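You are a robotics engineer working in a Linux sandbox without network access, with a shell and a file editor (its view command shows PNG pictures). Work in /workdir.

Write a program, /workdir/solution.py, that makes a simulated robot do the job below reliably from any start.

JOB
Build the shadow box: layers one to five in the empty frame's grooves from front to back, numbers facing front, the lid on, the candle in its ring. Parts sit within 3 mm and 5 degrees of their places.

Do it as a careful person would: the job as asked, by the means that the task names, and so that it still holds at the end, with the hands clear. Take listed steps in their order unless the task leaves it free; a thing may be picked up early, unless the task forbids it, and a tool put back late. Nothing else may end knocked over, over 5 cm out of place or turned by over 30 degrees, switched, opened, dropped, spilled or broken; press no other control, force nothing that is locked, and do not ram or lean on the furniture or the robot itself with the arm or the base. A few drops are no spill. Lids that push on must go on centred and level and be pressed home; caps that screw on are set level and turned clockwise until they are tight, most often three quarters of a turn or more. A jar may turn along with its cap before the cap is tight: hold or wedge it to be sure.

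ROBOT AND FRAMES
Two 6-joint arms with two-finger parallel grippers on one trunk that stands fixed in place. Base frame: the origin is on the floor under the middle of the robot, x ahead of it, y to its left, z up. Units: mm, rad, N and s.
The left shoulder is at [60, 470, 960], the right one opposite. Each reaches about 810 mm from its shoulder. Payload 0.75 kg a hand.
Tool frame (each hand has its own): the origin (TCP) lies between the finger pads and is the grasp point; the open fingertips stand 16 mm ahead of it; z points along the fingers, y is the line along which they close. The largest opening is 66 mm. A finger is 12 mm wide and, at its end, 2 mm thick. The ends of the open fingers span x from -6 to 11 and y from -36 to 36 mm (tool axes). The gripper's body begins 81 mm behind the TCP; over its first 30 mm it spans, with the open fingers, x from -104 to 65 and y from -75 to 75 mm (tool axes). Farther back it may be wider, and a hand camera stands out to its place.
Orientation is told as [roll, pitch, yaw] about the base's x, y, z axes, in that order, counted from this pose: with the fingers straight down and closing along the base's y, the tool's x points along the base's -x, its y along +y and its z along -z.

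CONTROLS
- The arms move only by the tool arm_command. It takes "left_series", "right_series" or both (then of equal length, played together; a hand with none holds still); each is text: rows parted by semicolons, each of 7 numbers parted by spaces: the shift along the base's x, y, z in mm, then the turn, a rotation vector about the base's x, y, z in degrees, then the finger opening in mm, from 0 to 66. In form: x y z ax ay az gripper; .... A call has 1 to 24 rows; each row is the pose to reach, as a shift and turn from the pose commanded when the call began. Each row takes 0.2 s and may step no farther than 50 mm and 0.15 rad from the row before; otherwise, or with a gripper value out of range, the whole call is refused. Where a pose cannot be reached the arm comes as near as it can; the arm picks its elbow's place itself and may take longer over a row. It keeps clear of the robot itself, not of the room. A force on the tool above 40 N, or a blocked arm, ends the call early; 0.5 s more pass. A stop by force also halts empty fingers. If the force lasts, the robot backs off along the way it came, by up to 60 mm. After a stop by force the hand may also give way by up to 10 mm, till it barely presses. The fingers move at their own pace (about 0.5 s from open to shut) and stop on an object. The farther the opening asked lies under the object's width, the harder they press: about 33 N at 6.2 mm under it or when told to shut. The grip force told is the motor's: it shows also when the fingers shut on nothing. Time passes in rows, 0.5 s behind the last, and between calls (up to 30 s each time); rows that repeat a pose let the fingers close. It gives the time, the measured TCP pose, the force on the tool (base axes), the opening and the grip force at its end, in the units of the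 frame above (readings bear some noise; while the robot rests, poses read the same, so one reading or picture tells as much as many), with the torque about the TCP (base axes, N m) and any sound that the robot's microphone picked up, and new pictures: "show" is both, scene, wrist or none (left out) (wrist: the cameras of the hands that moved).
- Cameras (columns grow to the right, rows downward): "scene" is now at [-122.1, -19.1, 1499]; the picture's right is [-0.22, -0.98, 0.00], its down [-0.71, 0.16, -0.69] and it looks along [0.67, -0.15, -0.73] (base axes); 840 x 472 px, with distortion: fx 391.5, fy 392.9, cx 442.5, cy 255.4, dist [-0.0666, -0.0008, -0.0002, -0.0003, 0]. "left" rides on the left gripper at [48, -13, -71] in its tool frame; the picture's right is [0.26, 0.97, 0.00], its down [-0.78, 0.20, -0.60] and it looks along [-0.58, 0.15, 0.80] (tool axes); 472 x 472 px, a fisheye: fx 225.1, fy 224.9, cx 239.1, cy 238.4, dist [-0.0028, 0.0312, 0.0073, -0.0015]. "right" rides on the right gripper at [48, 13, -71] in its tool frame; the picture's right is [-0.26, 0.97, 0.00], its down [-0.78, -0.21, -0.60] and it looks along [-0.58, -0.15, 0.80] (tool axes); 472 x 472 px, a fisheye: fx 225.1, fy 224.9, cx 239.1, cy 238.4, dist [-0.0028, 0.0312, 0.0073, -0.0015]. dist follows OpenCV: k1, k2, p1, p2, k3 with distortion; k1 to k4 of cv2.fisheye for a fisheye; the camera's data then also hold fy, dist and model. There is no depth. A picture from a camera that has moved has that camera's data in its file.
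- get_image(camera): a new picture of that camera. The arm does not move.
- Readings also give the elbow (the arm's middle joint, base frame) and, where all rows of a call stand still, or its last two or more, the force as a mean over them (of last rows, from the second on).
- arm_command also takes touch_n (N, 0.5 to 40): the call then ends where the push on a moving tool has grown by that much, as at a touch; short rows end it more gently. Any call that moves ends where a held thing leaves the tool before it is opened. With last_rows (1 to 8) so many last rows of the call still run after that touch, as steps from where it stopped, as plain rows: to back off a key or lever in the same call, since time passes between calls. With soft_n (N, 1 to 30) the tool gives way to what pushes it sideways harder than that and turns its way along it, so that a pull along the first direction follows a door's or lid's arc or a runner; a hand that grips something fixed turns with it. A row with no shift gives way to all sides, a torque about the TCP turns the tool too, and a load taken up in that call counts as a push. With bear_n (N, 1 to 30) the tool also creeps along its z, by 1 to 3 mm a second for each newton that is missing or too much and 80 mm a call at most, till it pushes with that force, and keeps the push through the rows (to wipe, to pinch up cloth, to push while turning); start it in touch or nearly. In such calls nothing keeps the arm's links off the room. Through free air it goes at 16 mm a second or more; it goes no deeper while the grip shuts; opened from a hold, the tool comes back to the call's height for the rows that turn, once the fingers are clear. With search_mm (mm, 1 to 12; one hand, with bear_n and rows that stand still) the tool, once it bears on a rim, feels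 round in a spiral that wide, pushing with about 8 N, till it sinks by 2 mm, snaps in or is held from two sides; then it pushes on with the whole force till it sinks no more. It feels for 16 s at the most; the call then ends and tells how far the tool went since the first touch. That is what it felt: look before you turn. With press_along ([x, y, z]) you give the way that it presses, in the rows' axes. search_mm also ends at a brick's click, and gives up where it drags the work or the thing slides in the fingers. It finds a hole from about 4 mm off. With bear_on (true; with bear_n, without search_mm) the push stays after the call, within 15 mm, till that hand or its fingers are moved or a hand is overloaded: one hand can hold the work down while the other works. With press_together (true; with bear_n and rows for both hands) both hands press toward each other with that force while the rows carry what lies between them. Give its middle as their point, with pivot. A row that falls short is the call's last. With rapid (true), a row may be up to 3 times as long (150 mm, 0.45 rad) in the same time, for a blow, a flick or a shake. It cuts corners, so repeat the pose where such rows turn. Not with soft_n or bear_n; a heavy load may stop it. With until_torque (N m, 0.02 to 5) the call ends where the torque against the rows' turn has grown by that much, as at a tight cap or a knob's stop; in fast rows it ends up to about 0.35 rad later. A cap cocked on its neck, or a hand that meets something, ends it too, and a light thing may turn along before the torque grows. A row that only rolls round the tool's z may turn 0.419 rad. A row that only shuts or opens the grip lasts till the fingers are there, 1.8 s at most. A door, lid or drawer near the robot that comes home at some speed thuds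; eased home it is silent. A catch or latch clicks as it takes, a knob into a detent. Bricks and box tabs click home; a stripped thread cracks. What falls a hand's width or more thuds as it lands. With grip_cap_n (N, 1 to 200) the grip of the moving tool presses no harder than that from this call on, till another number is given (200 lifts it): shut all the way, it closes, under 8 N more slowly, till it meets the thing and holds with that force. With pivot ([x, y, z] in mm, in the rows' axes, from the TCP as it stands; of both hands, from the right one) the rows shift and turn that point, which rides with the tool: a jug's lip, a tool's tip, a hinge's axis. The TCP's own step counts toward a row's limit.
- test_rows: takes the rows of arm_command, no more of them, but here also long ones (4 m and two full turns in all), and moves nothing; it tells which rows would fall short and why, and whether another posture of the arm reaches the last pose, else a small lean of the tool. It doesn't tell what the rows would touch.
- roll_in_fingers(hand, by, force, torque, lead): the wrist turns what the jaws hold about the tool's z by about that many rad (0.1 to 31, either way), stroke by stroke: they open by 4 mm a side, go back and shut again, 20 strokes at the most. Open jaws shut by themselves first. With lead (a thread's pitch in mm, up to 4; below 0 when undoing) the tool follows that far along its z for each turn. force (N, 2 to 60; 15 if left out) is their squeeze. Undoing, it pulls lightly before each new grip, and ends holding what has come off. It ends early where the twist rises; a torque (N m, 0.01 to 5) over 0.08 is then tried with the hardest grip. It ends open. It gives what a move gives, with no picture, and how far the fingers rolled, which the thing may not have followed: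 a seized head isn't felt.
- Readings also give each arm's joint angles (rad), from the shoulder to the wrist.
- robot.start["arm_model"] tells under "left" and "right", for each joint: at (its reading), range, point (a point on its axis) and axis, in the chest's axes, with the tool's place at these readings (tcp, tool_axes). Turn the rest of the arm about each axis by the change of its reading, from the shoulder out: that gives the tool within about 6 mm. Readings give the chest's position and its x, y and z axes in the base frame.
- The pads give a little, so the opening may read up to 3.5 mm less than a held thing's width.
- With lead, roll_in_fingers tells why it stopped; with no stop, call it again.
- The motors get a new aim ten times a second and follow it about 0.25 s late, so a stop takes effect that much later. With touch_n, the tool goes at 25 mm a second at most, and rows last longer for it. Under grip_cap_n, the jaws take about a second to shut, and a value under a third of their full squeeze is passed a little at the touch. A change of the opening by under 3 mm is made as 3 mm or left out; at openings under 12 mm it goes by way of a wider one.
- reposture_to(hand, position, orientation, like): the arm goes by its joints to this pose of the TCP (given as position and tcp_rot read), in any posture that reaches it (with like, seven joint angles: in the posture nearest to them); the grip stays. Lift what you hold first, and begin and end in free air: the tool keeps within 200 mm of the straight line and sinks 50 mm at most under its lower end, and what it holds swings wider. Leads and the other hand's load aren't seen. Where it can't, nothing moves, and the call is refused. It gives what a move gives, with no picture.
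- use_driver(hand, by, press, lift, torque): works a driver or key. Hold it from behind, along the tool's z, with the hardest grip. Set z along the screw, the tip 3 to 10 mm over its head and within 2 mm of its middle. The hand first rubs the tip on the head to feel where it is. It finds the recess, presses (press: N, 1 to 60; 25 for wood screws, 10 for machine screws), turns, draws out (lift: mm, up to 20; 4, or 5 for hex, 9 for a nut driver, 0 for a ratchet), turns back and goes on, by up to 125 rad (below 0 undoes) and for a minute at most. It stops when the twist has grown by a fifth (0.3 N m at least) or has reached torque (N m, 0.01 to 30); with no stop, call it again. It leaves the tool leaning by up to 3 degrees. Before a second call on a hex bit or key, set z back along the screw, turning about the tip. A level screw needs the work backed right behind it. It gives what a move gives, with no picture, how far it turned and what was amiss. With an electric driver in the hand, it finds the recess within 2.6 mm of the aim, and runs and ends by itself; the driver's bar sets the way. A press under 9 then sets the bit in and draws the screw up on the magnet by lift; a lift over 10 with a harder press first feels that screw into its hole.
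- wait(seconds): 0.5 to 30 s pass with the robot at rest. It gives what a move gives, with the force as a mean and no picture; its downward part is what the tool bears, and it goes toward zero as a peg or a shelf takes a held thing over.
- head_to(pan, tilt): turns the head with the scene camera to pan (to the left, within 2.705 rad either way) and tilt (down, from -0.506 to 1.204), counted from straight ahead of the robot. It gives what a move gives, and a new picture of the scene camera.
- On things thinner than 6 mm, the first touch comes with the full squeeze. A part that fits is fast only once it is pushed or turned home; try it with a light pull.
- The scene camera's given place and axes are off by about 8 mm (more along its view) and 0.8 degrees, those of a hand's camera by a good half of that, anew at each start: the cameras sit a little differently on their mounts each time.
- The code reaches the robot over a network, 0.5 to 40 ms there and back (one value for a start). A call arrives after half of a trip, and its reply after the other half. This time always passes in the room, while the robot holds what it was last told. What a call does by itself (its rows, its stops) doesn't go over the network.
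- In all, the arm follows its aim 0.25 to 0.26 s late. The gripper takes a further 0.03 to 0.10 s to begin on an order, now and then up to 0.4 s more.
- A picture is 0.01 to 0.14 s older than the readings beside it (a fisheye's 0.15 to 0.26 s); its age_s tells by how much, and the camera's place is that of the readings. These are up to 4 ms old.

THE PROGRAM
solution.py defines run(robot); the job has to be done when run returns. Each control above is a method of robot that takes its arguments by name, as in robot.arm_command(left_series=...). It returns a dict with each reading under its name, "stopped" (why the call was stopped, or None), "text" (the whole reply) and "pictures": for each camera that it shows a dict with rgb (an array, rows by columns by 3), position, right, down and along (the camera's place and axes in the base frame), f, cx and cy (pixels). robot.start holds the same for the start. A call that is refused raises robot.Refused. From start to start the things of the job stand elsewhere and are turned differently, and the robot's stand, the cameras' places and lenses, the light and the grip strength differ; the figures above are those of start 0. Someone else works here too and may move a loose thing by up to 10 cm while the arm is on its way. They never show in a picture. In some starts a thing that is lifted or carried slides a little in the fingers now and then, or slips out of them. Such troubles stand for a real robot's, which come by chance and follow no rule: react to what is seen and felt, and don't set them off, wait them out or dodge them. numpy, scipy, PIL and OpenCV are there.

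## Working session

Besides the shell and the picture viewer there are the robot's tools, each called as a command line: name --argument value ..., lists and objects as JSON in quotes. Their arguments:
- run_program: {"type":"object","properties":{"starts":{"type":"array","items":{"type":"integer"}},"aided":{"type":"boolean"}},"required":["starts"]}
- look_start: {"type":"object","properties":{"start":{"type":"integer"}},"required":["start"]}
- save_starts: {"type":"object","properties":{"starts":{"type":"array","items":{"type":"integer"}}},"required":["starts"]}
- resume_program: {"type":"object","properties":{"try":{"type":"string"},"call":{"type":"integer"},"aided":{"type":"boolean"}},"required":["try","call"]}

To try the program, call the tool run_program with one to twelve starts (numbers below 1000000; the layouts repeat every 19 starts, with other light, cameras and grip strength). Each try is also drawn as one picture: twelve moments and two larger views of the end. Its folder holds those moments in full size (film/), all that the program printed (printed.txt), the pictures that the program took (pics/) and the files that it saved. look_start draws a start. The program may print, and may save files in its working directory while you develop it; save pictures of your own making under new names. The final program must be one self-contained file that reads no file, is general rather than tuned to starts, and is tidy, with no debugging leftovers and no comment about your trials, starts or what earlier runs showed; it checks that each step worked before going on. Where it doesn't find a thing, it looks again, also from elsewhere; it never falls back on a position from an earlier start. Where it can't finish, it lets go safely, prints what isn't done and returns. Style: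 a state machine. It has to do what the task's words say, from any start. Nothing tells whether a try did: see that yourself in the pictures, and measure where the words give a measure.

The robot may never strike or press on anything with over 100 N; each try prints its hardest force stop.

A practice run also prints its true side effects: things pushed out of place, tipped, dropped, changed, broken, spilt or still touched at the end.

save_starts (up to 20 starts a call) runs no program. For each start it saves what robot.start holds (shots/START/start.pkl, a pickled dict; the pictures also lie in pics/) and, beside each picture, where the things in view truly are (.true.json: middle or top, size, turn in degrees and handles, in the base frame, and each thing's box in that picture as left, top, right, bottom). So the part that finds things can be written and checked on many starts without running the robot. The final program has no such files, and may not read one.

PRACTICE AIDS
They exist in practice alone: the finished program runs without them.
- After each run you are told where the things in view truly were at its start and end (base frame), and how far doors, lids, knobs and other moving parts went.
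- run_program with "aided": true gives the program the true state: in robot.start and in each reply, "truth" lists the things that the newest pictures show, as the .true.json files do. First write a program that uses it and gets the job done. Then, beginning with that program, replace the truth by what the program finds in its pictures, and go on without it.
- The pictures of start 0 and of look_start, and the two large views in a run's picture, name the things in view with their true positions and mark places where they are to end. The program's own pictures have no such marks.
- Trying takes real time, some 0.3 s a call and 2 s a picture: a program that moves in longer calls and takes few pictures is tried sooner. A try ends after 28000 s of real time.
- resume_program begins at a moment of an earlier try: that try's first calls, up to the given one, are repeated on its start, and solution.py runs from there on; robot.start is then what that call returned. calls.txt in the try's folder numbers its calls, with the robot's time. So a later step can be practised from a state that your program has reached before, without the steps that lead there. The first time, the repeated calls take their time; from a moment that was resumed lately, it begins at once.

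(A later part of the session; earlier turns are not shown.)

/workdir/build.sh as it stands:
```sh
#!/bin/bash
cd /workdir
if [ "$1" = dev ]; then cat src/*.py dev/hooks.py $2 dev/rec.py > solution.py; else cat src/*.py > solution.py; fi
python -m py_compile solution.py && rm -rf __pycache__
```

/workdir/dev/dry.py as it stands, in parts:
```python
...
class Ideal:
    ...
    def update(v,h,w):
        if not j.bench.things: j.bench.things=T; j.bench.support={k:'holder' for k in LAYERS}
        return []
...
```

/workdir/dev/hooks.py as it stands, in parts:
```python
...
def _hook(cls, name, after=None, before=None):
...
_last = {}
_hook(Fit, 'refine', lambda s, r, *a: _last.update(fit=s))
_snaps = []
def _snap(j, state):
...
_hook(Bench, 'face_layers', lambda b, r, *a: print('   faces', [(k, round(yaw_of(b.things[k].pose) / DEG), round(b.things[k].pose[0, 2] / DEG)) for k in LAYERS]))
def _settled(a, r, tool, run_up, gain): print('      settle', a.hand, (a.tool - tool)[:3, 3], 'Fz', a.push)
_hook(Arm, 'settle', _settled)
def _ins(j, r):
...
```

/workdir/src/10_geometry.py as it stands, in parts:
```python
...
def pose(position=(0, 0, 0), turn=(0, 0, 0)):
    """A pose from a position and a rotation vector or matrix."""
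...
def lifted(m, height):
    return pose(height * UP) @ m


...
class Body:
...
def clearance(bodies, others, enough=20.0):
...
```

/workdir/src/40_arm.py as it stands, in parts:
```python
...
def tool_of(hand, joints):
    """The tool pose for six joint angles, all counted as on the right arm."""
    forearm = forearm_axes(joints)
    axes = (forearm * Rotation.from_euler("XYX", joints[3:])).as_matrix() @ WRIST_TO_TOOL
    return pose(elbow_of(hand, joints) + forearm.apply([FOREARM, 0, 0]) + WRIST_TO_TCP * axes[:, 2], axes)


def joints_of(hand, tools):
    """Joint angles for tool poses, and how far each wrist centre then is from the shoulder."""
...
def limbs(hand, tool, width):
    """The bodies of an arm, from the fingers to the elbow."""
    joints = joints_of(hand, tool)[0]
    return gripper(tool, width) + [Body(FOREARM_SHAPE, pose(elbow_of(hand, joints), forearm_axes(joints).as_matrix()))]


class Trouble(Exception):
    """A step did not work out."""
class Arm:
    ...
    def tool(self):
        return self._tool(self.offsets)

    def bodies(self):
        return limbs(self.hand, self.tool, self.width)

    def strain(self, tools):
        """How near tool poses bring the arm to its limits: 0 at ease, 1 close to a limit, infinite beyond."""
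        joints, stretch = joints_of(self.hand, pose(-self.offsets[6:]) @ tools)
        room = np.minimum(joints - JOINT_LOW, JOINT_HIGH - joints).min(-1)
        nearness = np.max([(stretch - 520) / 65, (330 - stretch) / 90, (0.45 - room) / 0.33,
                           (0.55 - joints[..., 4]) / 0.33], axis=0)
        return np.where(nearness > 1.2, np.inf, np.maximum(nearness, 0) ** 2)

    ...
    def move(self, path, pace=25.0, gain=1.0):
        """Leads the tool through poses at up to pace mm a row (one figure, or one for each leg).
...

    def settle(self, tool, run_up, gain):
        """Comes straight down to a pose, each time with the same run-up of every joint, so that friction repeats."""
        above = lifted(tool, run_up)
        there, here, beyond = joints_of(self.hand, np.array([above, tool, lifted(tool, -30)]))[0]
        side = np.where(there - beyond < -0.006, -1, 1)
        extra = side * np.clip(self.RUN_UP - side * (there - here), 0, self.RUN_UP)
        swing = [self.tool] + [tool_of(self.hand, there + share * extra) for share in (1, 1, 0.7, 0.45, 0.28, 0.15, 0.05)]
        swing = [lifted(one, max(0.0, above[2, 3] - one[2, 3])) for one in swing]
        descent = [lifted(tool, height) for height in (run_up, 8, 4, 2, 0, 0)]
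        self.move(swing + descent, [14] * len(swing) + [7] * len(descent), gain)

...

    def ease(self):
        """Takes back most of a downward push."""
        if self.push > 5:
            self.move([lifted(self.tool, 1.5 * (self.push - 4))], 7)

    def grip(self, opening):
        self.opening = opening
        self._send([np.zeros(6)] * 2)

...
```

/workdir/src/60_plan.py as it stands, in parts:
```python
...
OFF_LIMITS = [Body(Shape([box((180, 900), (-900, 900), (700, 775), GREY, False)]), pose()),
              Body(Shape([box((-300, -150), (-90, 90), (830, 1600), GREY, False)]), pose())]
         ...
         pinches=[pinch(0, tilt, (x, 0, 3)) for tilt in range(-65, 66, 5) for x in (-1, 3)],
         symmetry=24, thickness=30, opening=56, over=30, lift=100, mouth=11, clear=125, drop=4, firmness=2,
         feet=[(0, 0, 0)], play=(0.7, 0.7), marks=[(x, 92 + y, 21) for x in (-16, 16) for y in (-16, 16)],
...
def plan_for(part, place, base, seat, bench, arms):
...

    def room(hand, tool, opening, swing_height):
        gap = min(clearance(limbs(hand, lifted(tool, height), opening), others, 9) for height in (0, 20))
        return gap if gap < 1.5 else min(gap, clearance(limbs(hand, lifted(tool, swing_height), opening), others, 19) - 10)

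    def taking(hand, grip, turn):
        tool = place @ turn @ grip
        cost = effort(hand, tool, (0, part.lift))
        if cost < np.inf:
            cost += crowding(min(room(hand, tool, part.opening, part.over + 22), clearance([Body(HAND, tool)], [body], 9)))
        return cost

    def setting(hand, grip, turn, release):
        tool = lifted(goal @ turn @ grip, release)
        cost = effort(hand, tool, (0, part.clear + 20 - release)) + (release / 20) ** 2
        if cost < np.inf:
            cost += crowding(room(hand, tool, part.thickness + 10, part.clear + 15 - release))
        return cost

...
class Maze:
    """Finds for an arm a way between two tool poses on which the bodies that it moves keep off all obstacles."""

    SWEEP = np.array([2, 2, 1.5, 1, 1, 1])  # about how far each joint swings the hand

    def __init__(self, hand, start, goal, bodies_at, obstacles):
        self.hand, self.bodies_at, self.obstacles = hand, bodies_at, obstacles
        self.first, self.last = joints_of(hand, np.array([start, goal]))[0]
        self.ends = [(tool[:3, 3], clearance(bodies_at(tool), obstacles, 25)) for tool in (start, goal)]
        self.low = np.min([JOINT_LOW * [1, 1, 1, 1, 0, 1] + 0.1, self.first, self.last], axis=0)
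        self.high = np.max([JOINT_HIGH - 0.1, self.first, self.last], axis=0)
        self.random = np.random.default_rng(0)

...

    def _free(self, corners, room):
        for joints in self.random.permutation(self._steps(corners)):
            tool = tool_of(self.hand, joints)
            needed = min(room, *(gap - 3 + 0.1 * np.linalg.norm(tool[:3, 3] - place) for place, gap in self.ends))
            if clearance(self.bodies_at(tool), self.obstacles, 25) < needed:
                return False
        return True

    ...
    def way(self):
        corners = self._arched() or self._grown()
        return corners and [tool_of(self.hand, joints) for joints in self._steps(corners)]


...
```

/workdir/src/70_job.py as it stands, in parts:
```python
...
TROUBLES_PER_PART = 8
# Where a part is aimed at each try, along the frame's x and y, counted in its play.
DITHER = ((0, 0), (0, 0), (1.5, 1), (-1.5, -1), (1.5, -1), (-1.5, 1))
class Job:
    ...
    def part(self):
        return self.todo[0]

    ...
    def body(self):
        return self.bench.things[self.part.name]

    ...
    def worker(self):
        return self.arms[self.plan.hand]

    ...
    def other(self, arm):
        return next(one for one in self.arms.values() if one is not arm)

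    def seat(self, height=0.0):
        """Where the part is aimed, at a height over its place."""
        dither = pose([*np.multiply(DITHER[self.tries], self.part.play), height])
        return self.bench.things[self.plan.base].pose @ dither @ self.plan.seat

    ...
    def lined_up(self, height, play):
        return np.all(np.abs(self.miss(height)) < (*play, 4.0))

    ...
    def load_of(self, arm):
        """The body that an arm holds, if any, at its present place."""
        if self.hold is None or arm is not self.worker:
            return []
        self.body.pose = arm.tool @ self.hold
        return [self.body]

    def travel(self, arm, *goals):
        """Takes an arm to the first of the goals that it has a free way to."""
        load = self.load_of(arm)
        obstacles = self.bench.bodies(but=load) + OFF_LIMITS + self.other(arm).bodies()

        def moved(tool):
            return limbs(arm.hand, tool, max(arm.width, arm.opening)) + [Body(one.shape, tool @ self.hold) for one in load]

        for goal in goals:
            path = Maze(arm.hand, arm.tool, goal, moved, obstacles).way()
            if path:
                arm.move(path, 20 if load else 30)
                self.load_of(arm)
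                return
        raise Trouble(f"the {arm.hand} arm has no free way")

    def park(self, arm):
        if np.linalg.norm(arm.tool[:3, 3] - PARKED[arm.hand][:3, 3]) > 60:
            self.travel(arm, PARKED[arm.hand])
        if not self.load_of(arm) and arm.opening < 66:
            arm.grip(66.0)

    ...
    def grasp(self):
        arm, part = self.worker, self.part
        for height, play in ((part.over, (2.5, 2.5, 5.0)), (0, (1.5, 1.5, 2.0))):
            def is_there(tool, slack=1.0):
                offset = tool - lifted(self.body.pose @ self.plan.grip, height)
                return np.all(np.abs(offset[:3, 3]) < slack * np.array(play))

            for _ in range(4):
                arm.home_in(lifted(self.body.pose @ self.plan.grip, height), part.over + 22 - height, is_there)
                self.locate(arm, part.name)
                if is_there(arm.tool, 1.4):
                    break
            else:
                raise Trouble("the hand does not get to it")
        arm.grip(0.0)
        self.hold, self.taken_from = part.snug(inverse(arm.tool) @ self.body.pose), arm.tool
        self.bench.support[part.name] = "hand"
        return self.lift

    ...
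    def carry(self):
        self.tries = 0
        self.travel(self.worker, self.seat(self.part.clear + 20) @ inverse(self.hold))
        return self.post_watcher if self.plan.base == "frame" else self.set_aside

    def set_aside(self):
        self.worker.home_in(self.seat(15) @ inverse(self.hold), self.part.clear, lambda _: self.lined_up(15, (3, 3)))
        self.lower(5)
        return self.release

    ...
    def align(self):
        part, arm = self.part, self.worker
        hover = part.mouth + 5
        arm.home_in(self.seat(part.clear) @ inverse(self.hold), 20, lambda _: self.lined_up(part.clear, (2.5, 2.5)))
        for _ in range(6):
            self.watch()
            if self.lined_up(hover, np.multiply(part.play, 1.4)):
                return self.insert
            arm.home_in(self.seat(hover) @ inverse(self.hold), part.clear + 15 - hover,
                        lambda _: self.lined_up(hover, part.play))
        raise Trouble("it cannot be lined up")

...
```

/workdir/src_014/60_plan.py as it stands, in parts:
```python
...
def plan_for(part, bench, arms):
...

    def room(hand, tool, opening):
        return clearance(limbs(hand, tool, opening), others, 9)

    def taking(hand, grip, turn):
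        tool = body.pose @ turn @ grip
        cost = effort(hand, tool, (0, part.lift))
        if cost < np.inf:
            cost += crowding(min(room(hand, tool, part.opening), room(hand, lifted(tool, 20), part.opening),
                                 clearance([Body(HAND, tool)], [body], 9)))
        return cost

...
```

```bash
cd /workdir && python - <<'EOF'
p='src/40_arm.py'; s=open(p).read()
a=s.index('    def settle('); b=s.index('    def ease(')
s=s[:a]+'''    def _swing(self, tool, run_up, room):
        """The poses that lead to the top of a descent so that every joint has had its run-up, as far as there is room."""
        above = lifted(tool, run_up)
        there, here, beyond = joints_of(self.hand, np.array([above, tool, lifted(tool, -30)]))[0]
        extra, needed = np.zeros(6), min(8.0, room(above) - 1)

        def swung(angles):
            one = tool_of(self.hand, there + angles)
            return lifted(one, max(0.0, above[2, 3] - one[2, 3]))

        for joint, wanted in enumerate(self.RUN_UP):
            likely = -1 if there[joint] - beyond[joint] < -0.006 else 1
            for side in (likely, -likely):
                trial = extra.copy()
                trial[joint] = side * np.clip(wanted - side * (there[joint] - here[joint]), 0, wanted)
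                if room(swung(trial)) >= needed:
                    extra = trial
                    break
        rise = lifted(self.tool, max(0.0, above[2, 3] - self.tool[2, 3]))
        return [rise] + [swung(share * extra) for share in (1, 1, 0.7, 0.45, 0.28, 0.15, 0.05)]

    def home_in(self, tool, run_up, room, is_there):
        """Comes straight down to a pose again and again, each time the same way so that friction repeats.

        It ends when is_there accepts the tool's pose; room tells how far a tool pose is from all obstacles.
        """
        descent = [lifted(tool, height) for height in (run_up, 8, 4, 2, 0, 0)]
        for attempt in range(12):
            swing = self._swing(tool, run_up, room)
            self.move(swing + descent, [14] * len(swing) + [7] * len(descent), 1.0 if attempt < 2 else 0.5)
            if self.push > 8:
                raise Trouble(f"the {self.hand} hand has met something")
            if is_there(self.tool):
                return

'''+s[b:]
open(p,'w').write(s)
p='src/60_plan.py'; s=open(p).read()
s=s.replace('clear=125, drop=4','clear=35, drop=4')
s=s.replace('''    def room(hand, tool, opening, swing_height):
        gap = min(clearance(limbs(hand, lifted(tool, height), opening), others, 9) for height in (0, 20))
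        return gap if gap < 1.5 else min(gap, clearance(limbs(hand, lifted(tool, swing_height), opening), others, 19) - 10)
''','''    def room(hand, tool, opening):
        gap = clearance(limbs(hand, tool, opening), others, 9)
        return gap if gap < 1.5 else clearance(limbs(hand, lifted(tool, 25), opening), others, gap)
''').replace('room(hand, tool, part.opening, part.over + 22)','room(hand, tool, part.opening)').replace('room(hand, tool, part.thickness + 10, part.clear + 15 - release)','room(hand, tool, part.thickness + 10)')
s=s.replace('''    """Finds for an arm a way between two tool poses on which the bodies that it moves keep off all obstacles."""''','''    """Finds for an arm a way between two tool poses; room tells how far a tool pose is from all obstacles."""''')
s=s.replace('goal, bodies_at, obstacles):\n        self.hand, self.bodies_at, self.obstacles = hand, bodies_at, obstacles','goal, room):\n        self.hand, self.room = hand, room')
s=s.replace('clearance(bodies_at(tool), obstacles, 25)) for tool','room(tool)) for tool')
s=s.replace('''    def _free(self, corners, room):''','''    def _free(self, corners, margin):''').replace('needed = min(room, *(gap','needed = min(margin, *(gap').replace('clearance(self.bodies_at(tool), self.obstacles, 25) < needed','self.room(tool) < needed')
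open(p,'w').write(s)
p='src/70_job.py'; s=open(p).read()
a=s.index('    def travel('); b=s.index('    def park(')
s=s[:a]+'''    def room_for(self, arm):
        """A function that tells how far an arm and its load are from all else at a tool pose, up to 25 mm."""
        load = self.load_of(arm)
        obstacles = self.bench.bodies(but=load) + OFF_LIMITS + self.other(arm).bodies()
        return lambda tool: clearance(limbs(arm.hand, tool, max(arm.width, arm.opening))
                                      + [Body(one.shape, tool @ self.hold) for one in load], obstacles, 25)

    def travel(self, arm, *goals):
        """Takes an arm to the first of the goals that it has a free way to."""
        for goal in goals:
            path = Maze(arm.hand, arm.tool, goal, self.room_for(arm)).way()
            if path:
                arm.move(path, 20 if self.load_of(arm) else 30)
                self.load_of(arm)
                return
        raise Trouble(f"the {arm.hand} arm has no free way")

    def aim(self, height, run_up, play):
        """Brings the held part to a height over its seat."""
        self.worker.home_in(self.seat(height) @ inverse(self.hold), run_up, self.room_for(self.worker),
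                            lambda _: self.lined_up(height, play))

'''+s[b:]
s=s.replace('''                arm.home_in(lifted(self.body.pose @ self.plan.grip, height), part.over + 22 - height, is_there)''','''                arm.home_in(lifted(self.body.pose @ self.plan.grip, height), part.over + 22 - height, self.room_for(arm), is_there)''')
s=s.replace('''        self.tries = 0
        self.travel(self.worker, self.seat(self.part.clear + 20) @ inverse(self.hold))
''','''        arm, axes, self.tries = self.worker, self.bench.things["frame"].pose[:3, :3], 0
        goals = [pose(axes @ shift) @ self.seat(self.part.clear + 20) @ inverse(self.hold) for shift in STAGING]
        room = self.room_for(arm)
        self.travel(arm, *sorted(goals, key=lambda goal: arm.strain(goal) - min(room(goal), 20) / 3))
''')
s=s.replace('''        self.worker.home_in(self.seat(15) @ inverse(self.hold), self.part.clear, lambda _: self.lined_up(15, (3, 3)))''','''        self.aim(15, self.part.clear, (3, 3))''')
s=s.replace('''        part, arm = self.part, self.worker
        hover = part.mouth + 5
        arm.home_in(self.seat(part.clear) @ inverse(self.hold), 20, lambda _: self.lined_up(part.clear, (2.5, 2.5)))
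''','''        part, hover = self.part, self.part.mouth + 5
        self.aim(part.clear, 20, (2.5, 2.5))
''').replace('''            arm.home_in(self.seat(hover) @ inverse(self.hold), part.clear + 15 - hover,
                        lambda _: self.lined_up(hover, part.play))
''','''            self.aim(hover, part.clear + 15 - hover, part.play)
''')
s=s.replace('''# Where a part is aimed at each try''','''# Where a part may wait for its turn, counted from just over its seat, in the frame's axes.
STAGING = ((0, 0, 0), (0, 25, 0), (0, 0, 90))
# Where a part is aimed at each try''')
s=s.replace("key=lambda goal: arm.strain(goal) - min(room(goal), 20) / 3)","key=lambda goal: round(float(arm.strain(goal))) - min(room(goal), 20) / 3)") if False else s
open(p,'w').write(s)
p='dev/hooks.py'; s=open(p).read()
s=s.replace('''def _settled(a, r, tool, run_up, gain): print('      settle', a.hand, (a.tool - tool)[:3, 3], 'Fz', a.push)
_hook(Arm, 'settle', _settled)''','''_cnt = [0]
_hook(Arm, '_swing', lambda a, r, *x: _cnt.__setitem__(0, _cnt[0] + 1))
_hook(Arm, 'home_in', lambda a, r, tool, *x: print('      settle x%d' % _cnt[0], a.hand, (a.tool - tool)[:3, 3], 'Fz', a.push), lambda *a: _cnt.__setitem__(0, 0))''')
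s=s.replace("_hook(Fit, 'refine', lambda s, r, *a: _last.update(fit=s))","_hook(Fit, 'refine', lambda s, r, *a: _last.update(fit=s))\n_hook(Fit, 'redo', lambda s, r, *a: _last.update(fit=s))")
open(p,'w').write(s)
EOF
grep -n "sorted(goals" src/70_job.py
(OMP_NUM_THREADS=1 timeout 500 python dev/dry.py 0 1 2 3 4 5 6 7 8 > /tmp/d1.txt 2>&1 &  OMP_NUM_THREADS=1 timeout 500 python dev/dry.py 16 9 13 14 15 17 18 > /tmp/d2.txt 2>&1; wait); cat /tmp/d1.txt /tmp/d2.txt | sed 's/ 1:.* lid:/ lid:/' | cut -c1-250
```

```text
243:        self.travel(arm, *sorted(goals, key=lambda goal: arm.strain(goal) - min(room(goal), 20) / 3))
0 yaw -64 ok 18s rows 2231 lid:r-0/0(0s) [az-136 el33 d243] candle:r10/0(7s) [az-136 el44 d246]
1 yaw -90 ok 18s rows 2079 lid:r-0/0(0s) [az-130 el33 d243] candle:r15/0(4s) [az-130 el33 d295]
2 yaw -173 ok 19s rows 2086 lid:l20/0(1s) [az-137 el33 d203] candle:r20/0(3s) [az103 el43 d296]
3 yaw 133 ok 15s rows 2477 lid:r-0/0(0s) [az27 el33 d203] candle:r15/0(4s) [az137 el43 d296]
4 yaw 99 ok 20s rows 2462 lid:r-30/0(1s) [az51 el33 d203] candle:r20/0(4s) [az101 el34 d245]
5 yaw 164 ok 18s rows 2087 lid:r20/0(1s) [az-34 el33 d203] candle:r15/0(4s) [az96 el43 d296]
6 yaw -89 ok 16s rows 2278 lid:r-10/0(0s) [az-41 el33 d243] candle:r15/0(4s) [az-131 el33 d295]
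7 yaw -90 ok 20s rows 2433 lid:r-0/0(0s) [az-40 el33 d243] candle:r15/0(6s) [az-110 el34 d245]
8 yaw -89 ok 31s rows 2289 lid:r20/0(1s) [az-131 el24 d202] candle:l20/0(7s) [az109 el24 d293]
16 yaw -90 ok 50s rows 2579 lid:r20/0(1s) [az-120 el33 d203] candle:r5/0(20s) candle:l45/0(10s) [az90 el56 d247]
9 yaw -90 ok 27s rows 2385 lid:l10/0(1s) [az140 el33 d243] candle:l15/0(4s) [az140 el33 d295]
13 yaw -89 ok 20s rows 2505 lid:r-0/0(0s) [az-41 el33 d243] candle:r10/0(7s) [az-111 el34 d245]
14 yaw 148 ok 18s rows 2163 lid:r20/0(1s) [az42 el33 d203] candle:r15/0(4s) [az112 el43 d296]
15 yaw 136 ok 20s rows 2489 lid:r20/0(1s) [az44 el33 d203] candle:r15/0(4s) [az134 el43 d296]
17 yaw 94 ok 34s rows 2572 lid:r10/0(1s) [az46 el33 d203] candle:r15/0(4s) [az96 el34 d245]
18 yaw -171 ok 20s rows 2627 lid:r-10/0(0s) [az-29 el33 d203] candle:r15/0(4s) [az81 el43 d296]
```

```bash
cd /workdir && python - <<'EOF'
p='src/70_job.py'; s=open(p).read()
s=s.replace('''        room = self.room_for(arm)
        self.travel(arm, *sorted(goals, key=lambda goal: arm.strain(goal) - min(room(goal), 20) / 3))
''','''        room = self.room_for(arm)
        costs = [rank + arm.strain(goal) - min(room(goal), 20) / 3 for rank, goal in enumerate(goals)]
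        self.travel(arm, *(goals[rank] for rank in np.argsort(costs) if costs[rank] < np.inf or rank == 0))
''')
open(p,'w').write(s)
EOF
cat > dev/ex6.py <<'EOF'
def _empty(a, r):
    for k in range(2):
        a.grip(0.0); a.robot.wait(seconds=0.5); print('   empty', a.robot._log[-1][2][a.hand + '_grip_width'], a.robot._log[-1][2][a.hand + '_grip_force'])
    a.grip(66.0)
_hook(Arm, 'calibrate', _empty)
EOF
./build.sh dev dev/ex6.py
```

```text
(no output)
```

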